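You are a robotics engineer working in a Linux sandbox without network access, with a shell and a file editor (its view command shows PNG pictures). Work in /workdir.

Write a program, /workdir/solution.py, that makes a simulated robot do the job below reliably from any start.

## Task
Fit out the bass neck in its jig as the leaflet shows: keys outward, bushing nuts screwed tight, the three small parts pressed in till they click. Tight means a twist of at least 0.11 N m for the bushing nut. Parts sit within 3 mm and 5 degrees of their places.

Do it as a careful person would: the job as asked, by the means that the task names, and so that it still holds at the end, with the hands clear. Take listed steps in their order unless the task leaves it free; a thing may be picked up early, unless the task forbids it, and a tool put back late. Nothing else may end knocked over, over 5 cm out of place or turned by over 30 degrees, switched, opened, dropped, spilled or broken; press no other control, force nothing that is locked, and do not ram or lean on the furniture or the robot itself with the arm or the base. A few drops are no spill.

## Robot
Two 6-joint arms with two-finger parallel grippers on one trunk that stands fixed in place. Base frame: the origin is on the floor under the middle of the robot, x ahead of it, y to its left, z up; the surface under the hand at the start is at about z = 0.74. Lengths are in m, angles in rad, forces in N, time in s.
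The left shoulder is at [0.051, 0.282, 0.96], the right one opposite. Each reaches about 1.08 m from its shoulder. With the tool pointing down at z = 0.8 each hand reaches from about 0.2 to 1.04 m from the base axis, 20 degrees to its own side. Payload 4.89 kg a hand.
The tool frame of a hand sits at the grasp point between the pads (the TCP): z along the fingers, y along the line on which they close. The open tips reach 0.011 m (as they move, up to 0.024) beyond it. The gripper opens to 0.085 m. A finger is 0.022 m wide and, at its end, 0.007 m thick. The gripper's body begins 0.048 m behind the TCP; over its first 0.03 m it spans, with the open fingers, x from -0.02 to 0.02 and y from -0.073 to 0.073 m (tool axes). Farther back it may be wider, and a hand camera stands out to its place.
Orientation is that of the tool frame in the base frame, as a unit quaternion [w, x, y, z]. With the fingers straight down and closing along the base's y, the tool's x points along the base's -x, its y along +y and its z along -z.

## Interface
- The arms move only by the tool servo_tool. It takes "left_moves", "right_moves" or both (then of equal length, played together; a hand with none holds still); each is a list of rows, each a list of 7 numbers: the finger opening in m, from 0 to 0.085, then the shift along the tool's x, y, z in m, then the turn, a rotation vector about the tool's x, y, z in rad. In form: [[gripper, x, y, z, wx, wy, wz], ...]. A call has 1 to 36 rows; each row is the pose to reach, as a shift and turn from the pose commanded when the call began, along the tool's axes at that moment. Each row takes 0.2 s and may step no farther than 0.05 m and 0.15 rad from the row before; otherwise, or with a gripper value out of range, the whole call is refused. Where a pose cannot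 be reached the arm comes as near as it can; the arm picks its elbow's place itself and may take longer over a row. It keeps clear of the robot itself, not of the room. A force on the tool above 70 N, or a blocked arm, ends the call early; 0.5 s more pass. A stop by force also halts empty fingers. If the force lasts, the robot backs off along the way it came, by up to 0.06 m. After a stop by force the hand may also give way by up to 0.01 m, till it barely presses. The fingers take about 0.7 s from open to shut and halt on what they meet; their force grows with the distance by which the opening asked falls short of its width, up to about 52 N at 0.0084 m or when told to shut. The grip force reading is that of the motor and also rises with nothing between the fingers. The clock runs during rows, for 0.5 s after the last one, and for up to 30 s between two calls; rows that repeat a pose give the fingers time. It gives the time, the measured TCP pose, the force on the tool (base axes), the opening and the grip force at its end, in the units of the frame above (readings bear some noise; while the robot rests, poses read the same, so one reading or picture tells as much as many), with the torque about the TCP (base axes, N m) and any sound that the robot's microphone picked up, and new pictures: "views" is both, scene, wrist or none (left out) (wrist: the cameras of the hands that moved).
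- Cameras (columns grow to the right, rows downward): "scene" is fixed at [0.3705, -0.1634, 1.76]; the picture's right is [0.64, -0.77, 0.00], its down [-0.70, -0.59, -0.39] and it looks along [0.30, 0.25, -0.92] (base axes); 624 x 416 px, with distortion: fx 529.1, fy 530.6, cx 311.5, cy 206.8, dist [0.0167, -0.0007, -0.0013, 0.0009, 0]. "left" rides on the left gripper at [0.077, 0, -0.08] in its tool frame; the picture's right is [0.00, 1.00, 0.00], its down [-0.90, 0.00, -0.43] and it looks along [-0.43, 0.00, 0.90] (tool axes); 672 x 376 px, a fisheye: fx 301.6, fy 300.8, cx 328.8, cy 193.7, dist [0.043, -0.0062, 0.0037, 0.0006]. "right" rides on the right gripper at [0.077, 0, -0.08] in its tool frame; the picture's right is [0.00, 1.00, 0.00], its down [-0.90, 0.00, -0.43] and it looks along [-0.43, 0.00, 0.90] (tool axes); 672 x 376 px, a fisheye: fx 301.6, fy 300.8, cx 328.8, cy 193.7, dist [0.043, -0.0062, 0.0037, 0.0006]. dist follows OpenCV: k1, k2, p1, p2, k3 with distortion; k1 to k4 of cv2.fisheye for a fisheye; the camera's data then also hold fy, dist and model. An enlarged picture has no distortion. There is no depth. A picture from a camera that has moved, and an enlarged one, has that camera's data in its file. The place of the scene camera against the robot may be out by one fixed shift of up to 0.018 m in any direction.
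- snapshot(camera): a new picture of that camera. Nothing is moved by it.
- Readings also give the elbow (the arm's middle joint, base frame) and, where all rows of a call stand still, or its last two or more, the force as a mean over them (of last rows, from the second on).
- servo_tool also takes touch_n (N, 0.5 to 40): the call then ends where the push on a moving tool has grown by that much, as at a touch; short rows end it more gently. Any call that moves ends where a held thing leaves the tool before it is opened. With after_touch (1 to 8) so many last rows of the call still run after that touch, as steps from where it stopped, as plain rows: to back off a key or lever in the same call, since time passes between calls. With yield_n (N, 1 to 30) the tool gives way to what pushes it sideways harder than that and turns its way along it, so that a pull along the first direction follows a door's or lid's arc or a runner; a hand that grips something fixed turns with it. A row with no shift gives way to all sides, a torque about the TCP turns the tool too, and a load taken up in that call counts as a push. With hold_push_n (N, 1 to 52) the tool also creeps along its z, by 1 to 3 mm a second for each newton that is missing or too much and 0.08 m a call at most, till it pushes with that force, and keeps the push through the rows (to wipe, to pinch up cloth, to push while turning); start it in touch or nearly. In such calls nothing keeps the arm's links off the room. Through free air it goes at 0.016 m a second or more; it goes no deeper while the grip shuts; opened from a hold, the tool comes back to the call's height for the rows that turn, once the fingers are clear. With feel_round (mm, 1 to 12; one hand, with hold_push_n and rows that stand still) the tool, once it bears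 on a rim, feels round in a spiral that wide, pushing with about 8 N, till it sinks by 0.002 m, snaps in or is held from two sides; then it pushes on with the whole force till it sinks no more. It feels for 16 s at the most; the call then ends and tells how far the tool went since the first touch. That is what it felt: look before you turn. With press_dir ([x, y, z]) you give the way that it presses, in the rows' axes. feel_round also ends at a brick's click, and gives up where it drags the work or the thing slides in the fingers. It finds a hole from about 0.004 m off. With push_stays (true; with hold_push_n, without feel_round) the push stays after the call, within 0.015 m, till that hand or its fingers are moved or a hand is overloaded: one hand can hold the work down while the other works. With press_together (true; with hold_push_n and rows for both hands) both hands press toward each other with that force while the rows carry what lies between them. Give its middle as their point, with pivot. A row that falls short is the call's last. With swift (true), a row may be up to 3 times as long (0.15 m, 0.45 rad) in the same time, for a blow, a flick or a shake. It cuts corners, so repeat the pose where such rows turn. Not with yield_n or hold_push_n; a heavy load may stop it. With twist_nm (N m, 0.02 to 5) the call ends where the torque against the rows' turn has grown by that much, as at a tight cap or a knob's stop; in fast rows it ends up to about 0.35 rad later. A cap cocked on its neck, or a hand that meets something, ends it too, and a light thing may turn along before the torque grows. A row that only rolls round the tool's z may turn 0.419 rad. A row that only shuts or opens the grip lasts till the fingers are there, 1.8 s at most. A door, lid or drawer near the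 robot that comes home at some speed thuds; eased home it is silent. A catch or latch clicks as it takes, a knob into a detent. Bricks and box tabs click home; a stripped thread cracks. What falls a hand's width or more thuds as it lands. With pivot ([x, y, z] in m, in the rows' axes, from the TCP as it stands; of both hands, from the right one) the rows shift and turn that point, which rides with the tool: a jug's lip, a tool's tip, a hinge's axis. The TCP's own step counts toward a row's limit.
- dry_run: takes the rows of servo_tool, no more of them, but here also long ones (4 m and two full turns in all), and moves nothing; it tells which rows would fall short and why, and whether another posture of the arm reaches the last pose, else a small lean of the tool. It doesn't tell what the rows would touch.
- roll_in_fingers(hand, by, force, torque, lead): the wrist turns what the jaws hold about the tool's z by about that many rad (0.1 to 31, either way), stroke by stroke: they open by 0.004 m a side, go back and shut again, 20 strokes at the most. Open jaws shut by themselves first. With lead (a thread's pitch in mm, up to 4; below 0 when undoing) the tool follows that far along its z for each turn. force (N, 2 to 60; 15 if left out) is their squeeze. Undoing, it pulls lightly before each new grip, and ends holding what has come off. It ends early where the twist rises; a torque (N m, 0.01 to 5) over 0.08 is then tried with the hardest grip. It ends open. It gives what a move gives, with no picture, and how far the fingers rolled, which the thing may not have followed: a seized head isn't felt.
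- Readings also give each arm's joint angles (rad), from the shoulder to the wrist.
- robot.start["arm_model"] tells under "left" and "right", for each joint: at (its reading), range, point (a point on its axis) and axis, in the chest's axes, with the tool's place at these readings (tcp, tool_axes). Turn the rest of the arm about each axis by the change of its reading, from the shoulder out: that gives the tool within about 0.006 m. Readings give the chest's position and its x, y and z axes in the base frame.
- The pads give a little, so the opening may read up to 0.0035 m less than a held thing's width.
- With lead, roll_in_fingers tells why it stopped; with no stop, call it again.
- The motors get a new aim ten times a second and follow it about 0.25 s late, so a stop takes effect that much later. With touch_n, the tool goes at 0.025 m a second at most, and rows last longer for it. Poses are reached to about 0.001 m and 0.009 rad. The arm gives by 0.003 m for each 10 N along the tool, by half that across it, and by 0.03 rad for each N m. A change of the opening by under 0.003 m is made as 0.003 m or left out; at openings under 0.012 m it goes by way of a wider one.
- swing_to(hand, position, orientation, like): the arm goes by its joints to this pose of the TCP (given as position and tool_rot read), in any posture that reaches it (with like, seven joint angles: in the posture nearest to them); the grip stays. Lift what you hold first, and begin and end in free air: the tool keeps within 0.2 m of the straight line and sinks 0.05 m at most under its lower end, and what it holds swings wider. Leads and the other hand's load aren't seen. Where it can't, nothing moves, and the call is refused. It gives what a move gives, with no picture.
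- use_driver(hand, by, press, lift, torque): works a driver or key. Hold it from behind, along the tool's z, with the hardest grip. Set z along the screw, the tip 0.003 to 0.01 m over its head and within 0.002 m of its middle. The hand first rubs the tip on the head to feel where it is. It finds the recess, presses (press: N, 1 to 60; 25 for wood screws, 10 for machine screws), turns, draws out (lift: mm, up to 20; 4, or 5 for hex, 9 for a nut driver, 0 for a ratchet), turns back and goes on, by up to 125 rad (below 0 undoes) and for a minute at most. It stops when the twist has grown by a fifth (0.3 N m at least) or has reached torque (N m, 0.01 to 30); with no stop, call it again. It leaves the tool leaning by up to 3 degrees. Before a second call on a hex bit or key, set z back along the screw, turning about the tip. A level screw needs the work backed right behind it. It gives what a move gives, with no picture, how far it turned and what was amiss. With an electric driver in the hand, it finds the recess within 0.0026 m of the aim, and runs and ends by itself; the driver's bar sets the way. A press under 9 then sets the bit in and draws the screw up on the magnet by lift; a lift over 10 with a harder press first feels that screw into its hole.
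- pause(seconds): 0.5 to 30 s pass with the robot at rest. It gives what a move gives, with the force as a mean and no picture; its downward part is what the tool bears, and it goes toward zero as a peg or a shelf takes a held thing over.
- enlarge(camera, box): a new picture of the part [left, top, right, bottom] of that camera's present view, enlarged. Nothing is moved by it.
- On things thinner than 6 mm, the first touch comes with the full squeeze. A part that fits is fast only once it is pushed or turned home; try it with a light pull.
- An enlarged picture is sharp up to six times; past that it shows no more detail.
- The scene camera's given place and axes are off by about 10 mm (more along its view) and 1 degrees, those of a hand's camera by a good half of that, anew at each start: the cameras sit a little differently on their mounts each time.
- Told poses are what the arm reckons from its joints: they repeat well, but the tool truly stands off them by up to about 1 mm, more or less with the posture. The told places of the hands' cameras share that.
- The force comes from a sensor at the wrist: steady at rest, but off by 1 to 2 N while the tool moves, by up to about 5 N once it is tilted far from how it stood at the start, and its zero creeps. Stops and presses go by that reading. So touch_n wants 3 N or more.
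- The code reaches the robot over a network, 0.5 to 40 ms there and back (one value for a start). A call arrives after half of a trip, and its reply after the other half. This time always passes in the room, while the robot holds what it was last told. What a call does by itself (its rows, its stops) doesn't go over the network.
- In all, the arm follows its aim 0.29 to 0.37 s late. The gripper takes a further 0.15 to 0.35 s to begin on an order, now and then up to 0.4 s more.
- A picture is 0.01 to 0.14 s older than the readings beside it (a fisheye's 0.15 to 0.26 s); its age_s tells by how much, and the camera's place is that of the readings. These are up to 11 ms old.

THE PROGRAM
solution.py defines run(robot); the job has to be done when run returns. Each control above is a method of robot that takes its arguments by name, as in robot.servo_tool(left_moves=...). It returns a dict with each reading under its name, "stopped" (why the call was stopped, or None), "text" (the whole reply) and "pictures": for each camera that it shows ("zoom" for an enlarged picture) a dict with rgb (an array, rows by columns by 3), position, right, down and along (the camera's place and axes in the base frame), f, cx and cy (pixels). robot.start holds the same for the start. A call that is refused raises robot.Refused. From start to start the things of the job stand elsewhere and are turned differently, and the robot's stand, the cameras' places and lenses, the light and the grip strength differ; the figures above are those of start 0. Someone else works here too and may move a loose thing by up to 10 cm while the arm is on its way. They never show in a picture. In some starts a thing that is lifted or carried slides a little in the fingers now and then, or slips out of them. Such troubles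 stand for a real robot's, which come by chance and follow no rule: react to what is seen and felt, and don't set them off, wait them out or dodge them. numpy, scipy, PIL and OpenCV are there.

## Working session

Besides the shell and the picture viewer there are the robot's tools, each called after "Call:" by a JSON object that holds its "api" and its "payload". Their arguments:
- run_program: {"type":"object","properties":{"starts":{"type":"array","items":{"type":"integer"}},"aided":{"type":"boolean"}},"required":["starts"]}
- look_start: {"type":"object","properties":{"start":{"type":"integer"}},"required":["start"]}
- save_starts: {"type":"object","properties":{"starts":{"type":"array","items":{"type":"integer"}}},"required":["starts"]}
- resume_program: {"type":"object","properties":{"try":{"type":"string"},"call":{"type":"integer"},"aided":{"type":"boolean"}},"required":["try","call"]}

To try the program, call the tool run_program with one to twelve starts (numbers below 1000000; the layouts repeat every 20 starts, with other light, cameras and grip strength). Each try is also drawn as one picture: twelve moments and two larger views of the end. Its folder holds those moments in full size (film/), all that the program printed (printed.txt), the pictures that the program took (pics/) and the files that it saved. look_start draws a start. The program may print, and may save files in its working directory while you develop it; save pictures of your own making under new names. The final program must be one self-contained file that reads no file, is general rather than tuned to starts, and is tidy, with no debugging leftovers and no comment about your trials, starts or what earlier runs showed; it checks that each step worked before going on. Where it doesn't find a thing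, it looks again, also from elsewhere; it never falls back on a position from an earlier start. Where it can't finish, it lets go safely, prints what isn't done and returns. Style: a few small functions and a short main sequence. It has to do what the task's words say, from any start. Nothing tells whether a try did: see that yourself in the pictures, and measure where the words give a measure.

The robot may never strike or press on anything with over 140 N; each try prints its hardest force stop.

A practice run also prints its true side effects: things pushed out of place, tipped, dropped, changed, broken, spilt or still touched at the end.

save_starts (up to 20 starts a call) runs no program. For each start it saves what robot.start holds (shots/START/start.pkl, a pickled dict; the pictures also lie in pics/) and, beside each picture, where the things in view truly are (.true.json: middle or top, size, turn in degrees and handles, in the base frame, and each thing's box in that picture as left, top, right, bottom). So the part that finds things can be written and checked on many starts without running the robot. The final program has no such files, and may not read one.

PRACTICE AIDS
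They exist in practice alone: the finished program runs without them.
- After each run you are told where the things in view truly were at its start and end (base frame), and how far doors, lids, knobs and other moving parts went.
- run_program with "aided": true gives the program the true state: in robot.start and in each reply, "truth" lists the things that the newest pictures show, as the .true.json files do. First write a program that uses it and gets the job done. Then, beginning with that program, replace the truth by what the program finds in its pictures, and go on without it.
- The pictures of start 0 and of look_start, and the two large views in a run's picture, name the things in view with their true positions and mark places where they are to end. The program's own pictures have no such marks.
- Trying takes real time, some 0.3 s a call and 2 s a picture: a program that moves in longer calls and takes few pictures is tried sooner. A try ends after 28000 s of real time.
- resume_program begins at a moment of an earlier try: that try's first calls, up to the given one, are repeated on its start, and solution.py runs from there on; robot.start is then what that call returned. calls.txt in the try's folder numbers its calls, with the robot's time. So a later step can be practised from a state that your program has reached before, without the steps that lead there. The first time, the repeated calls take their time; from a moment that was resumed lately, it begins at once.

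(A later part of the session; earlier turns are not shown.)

```bash
cd /workdir && cat src/c_vision.py src/d_hand.py
```

```text
# ---------------------------------------------------------------- pictures

BINS = 8
CAMERA = pose([0.077, 0, -0.08], np.array([[0, -0.9026, -0.4305], [1, 0, 0], [0, -0.4305, 0.9026]]))


class View:
    """An enlarged picture with its camera, and what stands in the way in it."""

    def __init__(self, picture, told_axes, hand):
        self.rgb, self.f, self.centre = picture["rgb"], picture["f"], np.array([picture["cx"], picture["cy"]])
        axes = rot(rotvec(np.array([picture["right"], picture["down"], picture["along"]]).T))
        self.told_tool = pose(picture["position"] - told_axes @ CAMERA[:3, 3], told_axes)
        self.on_tool = pose(CAMERA[:3, 3], told_axes.T @ axes)
        self.image = cv2.GaussianBlur(np.sqrt(self.rgb.astype(np.float32) + 10), (0, 0), 0.8)
        self.fingers, self.fields = hand_shape(round(hand.width / MM)), {}
        self.place(hand.world, hand.mount)

    def place(self, world, mount):
        """Puts the camera where the corrections for its arm and for its mount say."""
        self.tool = world @ self.told_tool
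        self.T = self.tool @ pose(self.on_tool[:3, 3] + mount[:3], rot(mount[3:]) @ self.on_tool[:3, :3])

    @property
    def eye(self):
        return self.T[:3, 3]

    def project(self, points):
        local = (np.asarray(points) - self.eye) @ self.T[:3, :3]
        return self.centre + self.f * local[..., :2] / np.maximum(local[..., 2:], 1e-3)

    def shows(self, points, margin=4):
        pixels = self.project(points)
        return np.all((pixels > margin) & (pixels < np.array(self.rgb.shape[1::-1]) - margin), axis=-1)

    def sample(self, image, points):
        pixels = self.project(points).astype(np.float32)
        return cv2.remap(image, pixels[..., 0], pixels[..., 1], cv2.INTER_LINEAR)

    def free(self, points, others=()):
        """Which points are in the picture and hidden neither by the hand nor by the others."""
        free = self.shows(points)
        for shape, T in [(self.fingers, self.tool), *others]:
            free &= ~shape.hides(apply(inv(T), points), apply(inv(T), self.eye))
        return free

    def outline(self, shape, T, others=()):
        """The visible edge points of a shape at T, with their pixels, normals and lengths in pixels."""
        points, spans = shape.edges(apply(inv(T), self.eye))
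        free = self.free(apply(T, points), others)
        points, spans = points[free], spans[free]
        pixels = self.project(apply(T, points))
        along = self.project(apply(T, points + spans)) - pixels
        length = norm(along, axis=1) + 1e-9
        return points, pixels, along[:, ::-1] * [1, -1] / length[:, None], length

    def nearest_edges(self, pixels, normals, reach):
        """The offset along each normal to the likeliest edge within reach, and its contrast."""
        if not len(pixels):
            return np.zeros(0), np.zeros(0)
        steps = np.arange(-reach - 1.5, reach + 1.6, 0.5)
        profile = 0
        for side in (-1, 0, 1):
            grid = (pixels + side * normals[:, ::-1] * [1, -1])[:, None] + normals[:, None] * steps[:, None]
            profile += cv2.remap(self.image, grid.astype(np.float32), None, cv2.INTER_LINEAR,
                                 borderMode=cv2.BORDER_REPLICATE) / 3
        slope = norm(profile[:, 4:] - profile[:, :-4], axis=2)
        before, here, after, steps = slope[:, :-2], slope[:, 1:-1], slope[:, 2:], steps[3:-3]
        merit = ((here > before) & (here >= after)) * np.sqrt(here.clip(0, 1.5)) * np.exp(-0.85 * (steps / reach) ** 2)
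        best = np.arange(len(pixels)), merit.argmax(1)
        bend = np.minimum(before[best] - 2 * here[best] + after[best], -1e-6)
        found = merit[best] > 0
        return (steps[best[1]] + 0.25 * (before[best] - after[best]) / bend) * found, here[best] * found

    def matches(self, shape, T, reach, others=()):
        """Model points, the pixels where their edges were found, their normals and weights."""
        points, pixels, normals, length = self.outline(shape, T, others)
        offset, contrast = self.nearest_edges(pixels, normals, reach)
        weight = np.sqrt((contrast / 0.6).clip(0, 1) * (length / 3).clip(0, 1))
        return points, pixels + normals * offset[:, None], normals, weight

    def misfit(self, T, points, pixels, normals):
        return np.sum((self.project(apply(T, points)) - pixels) * normals, 1)

    def slopes(self, points, normals):
        """How the offset along each normal grows with a shift of its point."""
        local = (points - self.eye) @ self.T[:3, :3]
        inward = -np.sum(normals * local[:, :2], 1) / local[:, 2]
        return self.f / local[:, 2:] * np.c_[normals, inward] @ self.T[:3, :3].T

    def pixels_per_mm(self, point):
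        return self.f * MM / norm(point - self.eye)

    def field(self, shrink):
        """For each direction, how much more of an edge there is at each pixel than round about it."""
        if shrink not in self.fields:
            image = cv2.resize(self.image, None, fx=1 / shrink, fy=1 / shrink, interpolation=cv2.INTER_AREA)
            du, dv = (cv2.Sobel(image, -1, k, 1 - k, scale=0.25) for k in (1, 0))
            uu, uv, vv = (np.sum(a * b, 2) for a, b in ((du, du), (du, dv), (dv, dv)))
            angle, strength = np.arctan2(2 * uv, uu - vv), np.sqrt(uu + vv)
            strength = strength ** 2 / (strength ** 2 + 0.5 ** 2)
            maps = []
            for k in range(BINS):
                edge = strength * np.exp(5 * (np.cos(angle - 2 * np.pi * k / BINS) - 1)).astype(np.float32)
                edge = cv2.GaussianBlur(cv2.dilate(edge, np.ones((3, 3))), (0, 0), 0.8)
                maps.append(edge - 0.7 * cv2.blur(edge, (21, 21)))
            self.fields[shrink] = np.array(maps)
        return self.fields[shrink]

    def scores(self, shape, T, shifts, others=()):
        """The length of the shape's edges, in millimetres, that the view bears out at each shift, and their whole length."""
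        points, pixels, normals, length = self.outline(shape, T, others)
        scale = self.pixels_per_mm(apply(T, shape.middle))
        shrink = max(1, round(scale / 2))
        field = self.field(shrink)
        u, v = (((pixels[:, [k]] + self.slopes(apply(T, points), np.eye(2)[[k] * len(points)]) @ shifts.T + 0.5) / shrink)
                .astype(int).clip(0, field.shape[2 - k] - 1) for k in (0, 1))
        bins = np.round(np.arctan2(normals[:, 1], normals[:, 0]) / np.pi * BINS).astype(int) % BINS
        return length / scale @ field[bins[:, None], v, u], length.sum() / scale


def square(half, pitch):
    ticks = np.arange(-half, half + pitch / 2, pitch)
    return level(list(product(ticks, ticks)), 0)


def ranked(entries):
    return sorted(entries, key=lambda entry: -entry[0])


def scan(views, shape, poses, shifts, others=()):
    """Each pose at the best of the shifts, with its score; the best first."""
    found = []
    for T in poses:
        seen, whole = (sum(terms) for terms in zip(*(view.scores(shape, T, shifts, others) for view in views)))
        found.append((seen.max() / (whole + 10), pose(shifts[seen.argmax()]) @ T))
    return ranked(found)


LYING = np.array([20 * MM, 20 * MM, 0.01 * MM, 1e-4, 1e-4, 1])
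RESTING = np.array([20 * MM, 20 * MM, 0.7 * MM, 0.04, 0.04, 1])
AFLOAT = np.array([20 * MM, 20 * MM, 10 * MM, 0.01, 0.01, 0.1])


def refine(views, shape, T, slack=LYING, reaches=(3, 2, 1.2, 0.7, 0.4), others=(), frame=None):
    """The pose near T that fits the views best. Slack is how far it may shift and turn along
    the axes of frame; reaches, in millimetres, how far off an edge may lie in each round."""
    frame = pose(apply(T, shape.middle)) if frame is None else frame
    local, change = inv(frame) @ T, np.zeros(6)
    for reach in reaches:
        pixels = [max(2, reach * view.pixels_per_mm(apply(T, shape.middle))) for view in views]
        found = [view.matches(shape, T, wide, others) for view, wide in zip(views, pixels)]
        for _ in range(3):
            rows, errors = [np.diag(1 / slack)], [change / slack]
            for view, wide, (points, targets, normals, weight) in zip(views, pixels, found):
                error = view.misfit(T, points, targets, normals)
                weight = weight / np.hypot(1, 3 * error / wide) * 2 / wide
                slope = view.slopes(apply(T, points), normals) @ frame[:3, :3]
                lever = apply(inv(frame) @ T, points) - change[:3]
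                rows.append(np.c_[slope, np.cross(lever, slope)] * weight[:, None])
                errors.append(error * weight)
            change -= np.linalg.lstsq(np.concatenate(rows), np.concatenate(errors), rcond=None)[0]
            T = frame @ pose(change[:3], rot(change[3:])) @ local
    return T


def evidence(views, shape, T, others=(), reach=0.5):
    """The share of the shape's visible edges that the views bear out, from 0 to 1."""
    seen = total = 0
    for view in views:
        _, pixels, normals, length = view.outline(shape, T, others)
        scale = view.pixels_per_mm(apply(T, shape.middle))
        wide = max(1.5, reach * scale)
        offset, contrast = view.nearest_edges(pixels, normals, wide)
        seen += length @ ((contrast / 0.6).clip(0, 1) * np.exp(-(offset / wide) ** 2)) / scale
        total += length.sum() / scale
    return seen / (total + 10)


# ---------------------------------------------------------------- hands

OPEN = 0.085
CRUISE = TABLE + 0.14


def aim(target, distance, yaw, lean):
    """The tool pose whose camera sees the target clear of the fingers, along yaw, leaning from the vertical."""
    sight = rot(yaw * Z) @ rot(-lean * Y) @ -Z
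    R = tool_pose((0, 0, 0), yaw, lean - 0.22)[:3, :3]
    return pose(target - distance * sight - R @ CAMERA[:3, 3], R)


class Hand:
    """One arm with its gripper and camera. Its poses are in the frame that both hands share."""

    def __init__(self, robot, side):
        self.robot, self.side, self.reply = robot, side, robot.start
        model, turning = robot.start["arm_model"][side], [0, 1, 3, 4, 5, 6]
        chest = pose(robot.start["chest position"], np.array(robot.start["chest axes"]).T)
        self.joints = apply(chest, np.array(model["point"])[turning])
        self.axes = np.array(model["axis"])[turning] @ chest[:3, :3].T
        self.rest_angles = np.array(model["at"])[turning]
        self.rest = chest @ pose(model["tcp"], np.array(model["tool_axes"]).T)
        self.sign = np.sign(self.joints[0, 1])
        self.world, self.mount = np.eye(4), np.zeros(6)
        self.offsets = [robot.start["pictures"][side]["position"] - apply(self.reading, CAMERA[:3, 3])]
        self.opening, self.commanded, self.load, self.heard = OPEN, self.told, None, ""

    def read(self, name):
        return np.array(self.reply[f"{self.side}_{name}"])

    @property
    def reading(self):
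        return pose(self.read("position"), Rotation.from_quat(self.read("tool_rot")[[1, 2, 3, 0]]).as_matrix())

    @property
    def told(self):
        """The reading, less the offset by which it stands off the camera's told place."""
        return pose(np.mean(self.offsets, 0)) @ self.reading

    @property
    def T(self):
        return self.world @ self.told

    @property
    def width(self):
        return float(self.read("grip_width"))

    def heading(self, T):
        """The direction in which the arm stands out to reach T."""
        out = (T[:3, 3] - 0.26 * T[:3, 2] - self.joints[0])[:2]
        return np.arctan2(out[1], out[0]) + self.sign * np.arcsin(min(1, 0.133 / norm(out)))

    def coordinates(self, T):
        """Position, lean and yaw of T, the yaw counted as the last joint would turn."""
        lean = swing(-Z, T[:3, 2])
        yaw, heading = yaw_of(rot(-lean) @ T[:3, :3] @ DOWN), self.heading(T)
        return np.r_[T[:3, 3], lean, heading + wrap(yaw - heading)]

    def chain(self, angles):
        T, points, axes = np.eye(4), [], []
        for point, axis, R in zip(self.joints, self.axes, rot(self.axes * (angles - self.rest_angles)[:, None])):
            points.append(apply(T, point))
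            axes.append(T[:3, :3] @ axis)
            T = T @ pose(point - R @ point, R)
        return T @ self.rest, np.array(points), np.array(axes)

    def wrist_at(self, T):
        """The places of the wrist's joints at T, or None where the arm is not at ease there."""
        heading = self.heading(T)
        q = np.array([-self.sign * heading, 0.4, 1.6, 2.0, 1.57, self.sign * (self.coordinates(T)[6] - heading)])
        for _ in range(20):
            F, points, axes = self.chain(q)
            error = np.r_[T[:3, 3] - F[:3, 3], rotvec(T @ inv(F))]
            if abs(error).max() < 1e-3:
                return points[3:] if 0.35 < q[2] < 2.6 and 0.4 < q[4] < 2.74 and abs(q[5]) < 2.85 else None
            J = np.c_[np.cross(axes, F[:3, 3] - points), axes].T
            step = J.T @ np.linalg.solve(J @ J.T + 1e-4 * np.eye(6), error)
            q += step / max(1, 2 * abs(step).max())
        return None

    def reaches(self, *poses):
        return all(self.wrist_at(T) is not None for T in poses)

    def play(self, path, **options):
        """Runs through the told poses of path; tells whether nothing stopped the hand."""
        while path:
            shares = int(np.ceil(max(np.divide(gap(self.commanded, path[0]), (0.045, 0.145)))))
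            first = inv(self.commanded) @ path[0]
            steps = [pose(first[:3, 3] * k / shares, rot(rotvec(first) * k / shares)) for k in range(1, shares)][:15]
            steps, path = steps + [inv(self.commanded) @ T for T in path[:20]], path[20:]
            rows = [[float(v) for v in (self.opening, *T[:3, 3], *rotvec(T))] for T in steps]
            self.reply = self.robot.servo_tool(**{f"{self.side}_moves": rows}, views="none", **options)
            self.heard += str(self.reply.get("heard", ""))
            if self.reply.get("heard") or self.reply["stopped"] and "touch" not in str(self.reply["stopped"]): log("  [", self.reply["stopped"], self.reply.get("heard", ""), "]")  #D
            self.commanded = self.commanded @ steps[-1]
            distance, angle = gap(self.commanded, self.told)
            if self.reply["stopped"] or distance > 3 * MM or angle > 0.03:
                self.commanded = self.told
            if self.reply["stopped"]:
                return False
        return True

    def path(self, *goals, step=0.035):
        """Told poses that ease from one goal to the next."""
        poses, a = [], self.coordinates(self.commanded)
        for goal in goals:
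            b = self.coordinates(inv(self.world) @ goal)
            count = int(np.ceil(1.5 * max(norm((b - a)[:3]) / step, (norm((b - a)[3:6]) + abs(b - a)[6]) / 0.14, 0.1)))
            t = np.arange(1, count + 1)[:, None] / count
            poses += [pose(c[:3], rot(c[3:6]) @ rot(c[6] * Z) @ DOWN) for c in a + (b - a) * t * t * (3 - 2 * t)]
            a = b
        return poses

    def move(self, *goals, step=0.035, rest=0, **options):
        path = self.path(*goals, step=step)
        return self.play(path + path[-1:] * rest, **options)

    def travel(self, goal, rest=2):
        """Goes to the goal above everything that lies on the bench."""
        here = self.world @ self.commanded
        if gap(here, goal)[0] < 0.03 and gap(here, goal)[1] < 0.2:
            return self.move(goal, rest=rest)
        way = [raised(T, max(0, CRUISE - T[2, 3])) for T in (here, goal)]
        return self.move(*way, goal, rest=rest)

    def settle(self, goal, within=0.3 * MM):
        """Goes to the goal; the joints stick and slip, so it takes a few nudges to stand right over it."""
        self.move(goal, step=0.01, rest=2)
        for _ in range(8):
            miss = (goal[:3, 3] - self.T[:3, 3]) * [1, 1, 0]
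            if norm(miss) < within:
                break
            self.play([pose(0.6 * miss) @ self.commanded] * 2)

    def rise(self, by, step=0.01, **options):
        """Moves straight up or down from where the hand is aimed; tells whether nothing stopped it."""
        count = int(np.ceil(abs(by) / step + 1e-9))
        return self.play([raised(self.commanded, by * (k + 1) / count) for k in range(count)], **options)

    def touch_down(self, height, step=1.5 * MM, force=4):
        """Goes down to a height; tells whether the hand met something on the way."""
        return not self.rise(height - self.T[2, 3], step, touch_n=force)

    def push(self, force):
        self.play([self.commanded] * 6, hold_push_n=force)
        self.commanded = self.told

    def roll(self, by, **options):
        """Turns what the fingers hold; tells whether it has come tight."""
        self.reply = self.robot.roll_in_fingers(hand=self.side, by=by, **options)
        self.opening, self.commanded = self.width, self.told
        log("rolled", self.reply.get("fingers rolled"), self.reply["stopped"], self.reply.get("heard", ""))  #D
        return "rose to the torque" in str(self.reply["stopped"])

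    def grip(self, opening):
        self.opening = float(np.clip(opening, 0, OPEN))
        self.play([self.commanded] * 4)

    def look(self, target, span):
        """An enlarged picture that takes in about span metres round the target."""
        lens = self.robot.start["pictures"][self.side]
        sight = apply(inv(self.T @ pose(self.mount[:3]) @ CAMERA), target)
        off = np.arctan2(norm(sight[:2]), sight[2])
        bent = off * (1 + lens["dist"] @ off ** np.array([2, 4, 6, 8]))
        middle = [lens["cx"], lens["cy"]] + lens["f"] * bent * sight[:2] / (norm(sight[:2]) + 1e-9)
        size = np.array(lens["rgb"].shape[1::-1])
        half = np.clip(lens["f"] * np.arctan(span / 2 / norm(sight)), size[0] / 12, size[0] / 3) * np.array([1, 0.5])
        middle = np.clip(middle, half, size - half)
        box = [int(v) for v in (*(middle - half), *(middle + half))]
        picture = self.robot.enlarge(camera=self.side, box=box)["pictures"]["zoom"]
        self.offsets.append(picture["position"] - apply(self.reading, CAMERA[:3, 3]))
        return View(picture, self.told[:3, :3], self)
```

```bash
cd /workdir && cat src/e_jig.py src/f_bench.py src/g_survey.py
```

```text
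# ---------------------------------------------------------------- the bench from above

CELL = 3 * MM


def plan(views, middle, half, others=()):
    """A level grid round a point, and the edges that the views show on it, as complex numbers
    whose angle is twice that of the edge's normal."""
    x, y = (np.arange(-round(reach / CELL) * 2, round(reach / CELL) * 2 + 1) * CELL / 2 for reach in half)
    grid = middle + np.stack([*np.meshgrid(x, y), np.zeros((len(y), len(x)))], -1)
    layers, count = [], 0
    for view in views:
        seen = view.shows(grid)
        seen[seen] = view.free(grid[seen], others)
        seen = cv2.erode(seen.astype(np.float32), np.ones((5, 5)))
        image = view.sample(cv2.GaussianBlur(view.image, (0, 0), 0.5 * view.pixels_per_mm(middle)), grid)
        edges = np.sum((cv2.Sobel(image, -1, 1, 0, scale=0.25) + 1j * cv2.Sobel(image, -1, 0, 1, scale=0.25)) ** 2, 2)
        layers.append(seen * edges / (abs(edges) + 0.5))
        count = count + seen
    return grid[::2, ::2], np.array(layers) / np.maximum(count, 1)


def spot(views, shape, middle, half, others):
    """Poses on the table at which the outline of a big thing matches the views, the best first."""
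    grid, layers = plan(views, middle, half, others)
    edges = gaussian_filter(layers.sum(0), 2)[::2, ::2]
    size = [fft.next_fast_len(n + round(shape.radius / CELL)) for n in edges.shape]
    spectrum, found = fft.fft2(edges, size), []
    points, spans = shape.edges(100 * Z)
    for yaw in np.radians(np.arange(0, 360, 2)):
        T = pose(R=rot(yaw * Z)) @ pose(-shape.middle * [1, 1, 0])
        along, stamp = spans @ T[:2, :3].T @ [1, 1j], np.zeros(size, np.complex64)
        cells = np.round(apply(T, points) / CELL).astype(int)
        np.add.at(stamp, (cells[:, 1] % size[0], cells[:, 0] % size[1]), -along ** 2 / (abs(along) + 1e-9))
        score = fft.ifft2(spectrum * fft.fft2(stamp).conj()).real[:len(edges), :edges.shape[1]]
        found.append((score.max(), pose([*grid.reshape(-1, 3)[score.argmax(), :2], TABLE]) @ T))
    return [T for _, T in ranked(found)]


def find_big(views, shape, middle, half, slack=LYING, others=()):
    """The evidence for a big thing within half of the middle, and its pose."""
    fits = [refine(views, shape, T, slack, (6, 4, 3, 2, 1.5, 1))
            for T in spot(views, shape, middle, half, others)[:6]]
    return ranked((evidence(views, shape, T, reach=1), T) for T in fits)[0]


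def calibrate(views, shape, guess):
    """The error of a camera's mount, and the pose of a level, fixed thing as that arm reckons it."""
    def misfits(x, found, slack):
        for view in views:
            view.place(np.eye(4), x[:6])
        T = guess @ pose(x[6:9], rot(x[9:]))
        return np.concatenate([view.misfit(T, *match[:3]) * match[3] for view, match in found] + [x / slack])

    x, poses = np.zeros(12), [scan([view], shape, [guess], square(0.024, 2 * MM))[0][1] for view in views]
    for height, reaches in ((0.01 * MM, (6, 4, 3, 2, 1.5, 1)), (2 * MM, (3, 2, 1.5, 1)), (2 * MM, (1.5, 1))):
        fits = [(view, refine([view], shape, T, AFLOAT, reaches)) for view, T in zip(views, poses)]
        found = [(view, view.matches(shape, T, 2)) for view, T in fits if evidence([view], shape, T, reach=1) > 0.7]
        if len(found) < 4:
            raise Trouble("the jig's plate is not seen well enough to measure by")
        terms = found, np.array([0.02] * 6 + [0.1, 0.1, height, 0.002, 0.002, 1])
        x = least_squares(misfits, x, x_scale=0.01, args=terms).x
        x = least_squares(misfits, x, x_scale=0.01, args=terms, loss="cauchy", f_scale=0.5).x
        misfits(x, *terms)
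        poses = [guess @ pose(x[6:9], rot(x[9:]))] * len(views)
    return x[:6], poses[0]


# ---------------------------------------------------------------- the things on the bench

ROUND = range(0, 360, 30)
ROOM = 4.5 * MM


@dataclass(eq=False)
class Kind:
    """A sort of thing, in millimetres and degrees.

    lies: its ways to rest, each a tilt, the side that is down, and the range of yaws that look different
    hold: for fitting, the place along its x axis, its width there and the height of the fingertips
    yaws, turns: the yaws of the tool that suit that hold, and those at which it may be seated
    pivot: for standing it up, the place along its z axis, its width there, how far the fingertips
        pass that place and how far the hand leans
    entry: how far over its seat it stands when it meets the rim, and how far it sinks at least when it goes in
    """
    name: str
    shape: Shape
    count: int = 1
    lies: tuple = ()
    hold: tuple = ()
    yaws: tuple = (0, 180)
    turns: tuple = (0,)
    pivot: tuple = ()
    entry: tuple = ()

    def grips(self):
        """The poses of the tool, in the thing's frame, in which it is held for fitting."""
        along, width, tips = np.multiply(self.hold, MM)
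        return [tool_pose([along, 0, tips + tip_reach(width)], np.radians(yaw)) for yaw in self.yaws]

    def rests(self, tilt, down, span):
        """The poses in which it rests in one way on the level z = 0, with its axis over the origin."""
        R = rot(np.radians(tilt) * Y) @ rot(-np.radians(down) * Z)
        T = pose([*-R[:2, 2] * self.shape.middle[2], -(self.shape.points @ R[2]).min()], R)
        step = min(0.3, 4.5 * MM / norm(apply(T, self.shape.points)[:, :2], axis=1).max())
        return [pose(R=rot(yaw * Z)) @ T for yaw in np.arange(0, np.radians(span), step)]


JIG = Kind("jig", jig_shape())
BOARD = Kind("parts board", board_shape())
NECK = Kind("bass neck", neck_shape(), hold=(225, 47.4, 5))
HEAD = Kind("machine head", head_shape(), 4, ((0, 0, 360), (102, 0, 360), (102, 180, 360), (100, -90, 360)),
            hold=(0, 9.5, 26), yaws=ROUND, pivot=(35, 9.5, 2.5, 25), entry=(6, 3))
NUT = Kind("bushing nut", nut_shape(), 4, ((0, 0, 60), (180, 0, 60), (109, 0, 360), (55, 0, 360)),
           hold=(0, 16, 7.5), yaws=range(30, 360, 60), turns=ROUND, pivot=(5, 21.9, 3, 25), entry=(29.3, 20))
STRING_NUT = Kind("string nut", string_nut_shape(), 1,
                  ((90, 0, 360), (0, 0, 180), (180, 0, 180), (90, 25, 360), (90, -25, 360)),
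                  hold=(0, 6, 7), yaws=(90, 270), turns=(0, 180), pivot=(5.5, 42.8, 0, 10), entry=(6.1, 1.5))
COVER = Kind("truss rod cover", cover_shape(), 1, ((0, 0, 360), (180, 0, 360)),
             hold=(4, 22, 4.5), pivot=(2.5, 6.2, 0, 40), entry=(5, 1.2))
RETAINER = Kind("string retainer", retainer_shape(), 1, ((0, 0, 1), (180, 0, 1), (90, 0, 360), (64, 0, 360)),
                hold=(0, 15.9, 10), yaws=ROUND, turns=ROUND, pivot=(15, 15.9, 1.5, 29), entry=(8, 2))
PARTS = HEAD, NUT, STRING_NUT, COVER, RETAINER


@dataclass(eq=False)
class Thing:
    """A thing at its pose. Once it is in its seat, it tells the step, the hand and the grip that put it there."""
    kind: Kind
    T: np.ndarray
    step: object = None
    hand: Hand = None
    grip: np.ndarray = None

    @property
    def middle(self):
        return apply(self.T, self.kind.shape.middle)

    @property
    def core(self):
        return apply(self.T, self.kind.shape.middle * Z)

    @property
    def points(self):
        return apply(self.T, self.kind.shape.points)

    def distance(self, points):
        return self.kind.shape.distance(apply(inv(self.T), points))


class Bench:
    """Both hands, and what is known to lie before them."""

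    def __init__(self, robot):
        self.hands, self.refused = [Hand(robot, "left"), Hand(robot, "right")], robot.Refused
        self.things, self.ground, self.lost_at = [], np.array([[0.0, 0.2], [0.0, -0.2]]), None

    def add(self, thing):
        """Notes a thing. The ground between the things and from them to the robot is taken to be clear."""
        self.things.append(thing)
        points = np.r_[self.ground, thing.points[:, :2], thing.points[:, :2] * [0, 1]]
        self.ground = points[ConvexHull(points).vertices]

    def drop(self, thing):
        self.things.remove(thing)
        self.lost_at = thing.middle

    def all(self, kind):
        return [thing for thing in self.things if thing.kind is kind]

    def one(self, kind):
        return self.all(kind)[0]

    def used_for(self, step):
        return next((thing for thing in self.things if thing.step is step), None)

    def solids(self, near, *but, within=0.12):
        """The shapes and poses of the things near a point."""
        return [(t.kind.shape, t.T) for t in self.things
                if t not in but and norm(t.middle - near) < t.kind.shape.radius + within]

    def levels(self, near):
        """The heights of the tops on which a part at this place may rest."""
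        heights, tops = TABLE + np.arange(0, 0.06, 0.5 * MM), set()
        for place in near[:2] + np.r_[ring(0.012, corners=8), [[0, 0]]]:
            column = np.c_[np.tile(place, (len(heights), 1)), heights - 0.25 * MM]
            inside = np.any([t.distance(column) < 0 for t in self.things if t.kind not in PARTS], axis=0)
            tops.add(heights[inside].max(initial=TABLE))
        return sorted(tops)

    def clearance(self, T, opening):
        """The least gap between a hand at T and the things, up to 2 cm."""
        hand = hand_shape(round(opening / MM), whole=True)
        points = apply(T, np.r_[hand.points, hand.samples[:, :3]])
        gaps = [0.02, 4 * (points[:, 2].min() - TABLE)]
        for shape, place in self.solids(T[:3, 3], within=0.2):
            local = apply(inv(place), points)
            local = local[np.all((local > shape.points.min(0) - 0.02) & (local < shape.points.max(0) + 0.02), 1)]
            if len(local):
                gaps += [shape.distance(local, 4).min(), hand.distance(apply(inv(T) @ place, shape.points), 4).min()]
        return min(gaps)

    def exposure(self, T, opening=OPEN):
        """How far a hand at T stands out over unknown ground. Tall things stand only behind the jig, leaning back."""
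        points = apply(T, hand_shape(round(opening / MM), whole=True).points)
        fence, height = ConvexHull(self.ground).equations, points[:, 2] - TABLE
        out = (points[:, :2] @ fence[:, :2].T + fence[:, 2]).max(1)
        behind = points[:, 0] - self.one(JIG).points[:, 0].max()
        return (np.where(height > 0.1, np.minimum(out, behind), out) - 0.3 * height).max()

    def ease(self, hand, T, opening):
        """How well a pose suits a hand, as a number up to 0; minus infinity where it will not do."""
        room = self.clearance(T, opening) if hand.reaches(T) else 0
        if room < 0.8 * MM:
            return -np.inf
        twist, across = hand.coordinates(T)[6] - hand.heading(T), -hand.sign * T[1, 3]
        return (200 * min(room - ROOM, 0) - 2500 * max(0, self.exposure(T, opening) - 0.005) ** 2
                - 0.03 * twist ** 2 - 0.5 * max(0, across))

    def nearest_first(self, point):
        return self.hands[::1 if point[1] > -0.05 else -1]

    def park(self, hand):
        home = tool_pose([0.42, 0.6 * hand.sign, 1.05])
        if gap(hand.T, home)[0] > 0.02:
            hand.travel(home, rest=0)

    def go(self, hand, goal):
        self.park(self.hands[hand is self.hands[0]])
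        if not hand.travel(goal) or gap(hand.T, goal)[0] > 4 * MM:
            raise Trouble(f"the {hand.side} hand has not got to where it should: {hand.reply['stopped']}")


# ---------------------------------------------------------------- finding

LIKELY, CONFIRMED, SURE = 0.45, 0.6, 0.85


def find_jig(bench, hand):
    """Finds the jig, and measures by it the camera's mount and the arm's offset."""
    for place in ((0.62, 0.1), (0.55, -0.15), (0.55, 0.3)):
        target = np.r_[place, TABLE]
        bench.go(hand, aim(target, 0.42, 0, 0.2))
        sure, guess = find_big([hand.look(target, 0.55)], JIG.shape, target + 0.024 * Z, (0.25, 0.3), AFLOAT)
        if sure > 0.7:
            break
    else:
        raise Trouble("the jig is not found")
    plate = apply(guess, 0.024 * Z)
    yaw = hand.heading(tool_pose(plate))
    stands = [tool_pose(plate + 0.2 * Z, yaw + a) for a in (2.35, 0.8, -0.8, -2.35)]
    stands += [tool_pose(plate + 0.06 * Z, yaw + a) for a in (-2.35, -0.8, 0.8, 2.35)]
    stands += [tool_pose(plate + 0.13 * Z + side * Y, yaw) for side in (-0.09, 0.09)]
    stands += [aim(plate, 0.24, yaw + a, 0.8) for a in (-0.7, 0.7)]
    views = [hand.look(plate, 0.25) for T in stands if hand.reaches(T) and hand.move(T, rest=2)]
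    hand.mount, T = calibrate(views, JIG.shape, guess)
    if not bench.things:
        bench.add(Thing(JIG, pose([*T[:2, 3], TABLE], rot(yaw_of(T) * Z))))
    hand.world = pose(bench.one(JIG).T[:3, 3] - T[:3, 3])


def look_at(bench, target, span, distance, yaws):
    """A picture of a place, from the steepest stand that is safe, or no picture."""
    for (farther, lean), hand, yaw in product(((1, 0.3), (1.2, 0.55), (1.5, 0.8)), bench.nearest_first(target), yaws):
        T = aim(target, distance * farther, yaw, lean)
        if bench.exposure(T, hand.opening) < 0 and hand.reaches(T):
            bench.go(hand, T)
            return [hand.look(target, span)]
    return []


def look_round(bench, target, span):
    """Pictures of a place from its left and from its right."""
    return sum((look_at(bench, target, span, 0.2, side * np.array([0.9, 0.5, 1.4])) for side in (1, -1)), [])


def survey(bench, middle, half, yaw):
    """Pictures that cover the bench within half of the middle."""
    views = []
    along, across = (np.linspace(0.1 - reach, reach - 0.1, int(np.ceil(reach / 0.07)) - 1) for reach in half)
    for k, y in enumerate(across):
        for x in along[::(-1) ** k]:
            views += look_at(bench, middle + [x, y, 0], 0.33, 0.3, [yaw])
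    return views


def spots(bench, views, middle, half):
    """Places where the views show a small cluster of edges that no known big thing explains, the likeliest first."""
    grid, layers = plan(views, middle, half)
    busy = abs(layers).sum(0)[::2, ::2]
    known = np.zeros(busy.shape, np.uint8)
    for thing in bench.things:
        if thing.kind not in PARTS:
            points = apply(thing.T, thing.kind.shape.samples[:, :3])
            for u, v in np.round((points - grid[0, 0])[:, :2] / CELL).astype(int):
                cv2.circle(known, (int(u), int(v)), 1, 1, -1)
    busy *= 1 - known
    lump = gaussian_filter(busy, 2.8) - gaussian_filter(busy, 9)
    peaks = (lump == maximum_filter(lump, 7)) & (lump > 0.08)
    return grid[peaks][np.argsort(-lump[peaks])]


def distinctness(views, shape, T, others):
    """How much better the views bear out a shape at T than right beside it."""
    along = np.cross(np.cross(Z, T[:3, 1]), Z)
    sides = [side / norm(side) for side in (along, -along, np.cross(along, Z), np.cross(Z, along))]
    beside = [pose(side * (np.ptp(apply(T, shape.points) @ side) + 2 * MM)) @ T for side in sides]
    return evidence(views, shape, T, others) - max(evidence(views, shape, U, others) for U in beside)


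def identify(bench, views, kinds, near, spread):
    """The merit of the part that best explains what the views show near a point, and that part."""
    others, levels, best = bench.solids(near, within=0.07), bench.levels(near), (0, None)
    views = [view for view in views if view.free(near + level(ring(0.015, corners=4), 0)).all()]
    views = sorted(views, key=lambda view: norm(view.project(near) - view.centre))[:4]
    for rank, kind in product(range(5), kinds):
        if not views or rank >= len(kind.lies) or best[0] > SURE:
            continue
        poses = [pose([*near[:2], height]) @ T for height in levels for T in kind.rests(*kind.lies[rank])]
        shifts = square(min(spread, kind.shape.radius - 4 * MM), 1.5 * MM)
        for score, T in scan(views[:2], kind.shape, poses, shifts, others)[:2]:
            middle = apply(T, kind.shape.middle)
            for U in (T, pose(middle, rot(np.pi * Z)) @ pose(-middle) @ T) if score > 0.15 else ():
                T = refine(views, kind.shape, U, RESTING, (2, 1.4, 1, 0.7, 0.4), others)
                best = ranked([best, (score + distinctness(views, kind.shape, T, others), Thing(kind, T))])[0]
    return best


def examine(bench, kinds, near):
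    """Looks closely at a place; notes and gives the part that lies there, if there is one."""
    views = look_round(bench, near, 0.12)
    merit, thing = identify(bench, views, kinds, near, 0.012)
    log("examine", f"{merit:.2f}", thing and (thing.kind.name, pp(thing.T)), [v.n for v in views])  #D
    if merit < CONFIRMED:
        return None
    bench.add(thing)
    return thing


def missing(bench, kinds):
    return [kind for kind in kinds if len(bench.all(kind)) < kind.count]


def note_big(bench, views, kind, middle, half):
    sure, T = find_big(views, kind.shape, middle, half, others=bench.solids(middle, within=1))
    log("big", kind.name, f"{sure:.2f}", pp(T))  #D
    if sure > 0.55:
        bench.add(Thing(kind, T))


def search(bench, kinds):
    """Looks for things that are missing: round the place of the last loss, then all over the bench, from three sides."""
    whole = bench.one(JIG).T[:3, 3] + [-0.03, -0.14, 0.01], (0.3, 0.5)
    areas = [(whole, yaw) for yaw in (0, 0.6, -0.6)]
    if bench.lost_at is not None and NECK not in kinds:
        areas.insert(0, ((np.r_[bench.lost_at[:2], whole[0][2]], (0.15, 0.15)), 0))
    for (middle, half), yaw in areas:
        if not missing(bench, kinds):
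            return
        views = survey(bench, middle, half, yaw)
        log("survey", len(views), [v.n for v in views[:1]])  #D
        for kind in missing(bench, [kind for kind in kinds if kind not in PARTS]):
            note_big(bench, views, kind, middle + 0.005 * Z, np.add(half, 0.06))
        for rank, near in enumerate(spots(bench, views, middle, np.add(half, 0.03)) if views else []):
            wanted = missing(bench, [kind for kind in kinds if kind in PARTS])
            taken = any(t.distance([[*near[:2], t.middle[2]]]) < 6 * MM for t in bench.things if t.kind in PARTS)
            if wanted and not taken:
                merit, thing = identify(bench, views, wanted, near, 0.02)
                if merit > LIKELY:
                    log("spot", rank, f"{merit:.2f}", thing.kind.name, pp(thing.T))  #D
                    examine(bench, [thing.kind] + [kind for kind in wanted if kind is not thing.kind], thing.core)


def take_stock(bench):
    for hand in bench.hands[::-1]:
        find_jig(bench, hand)
    search(bench, (NECK, BOARD, *PARTS))
```

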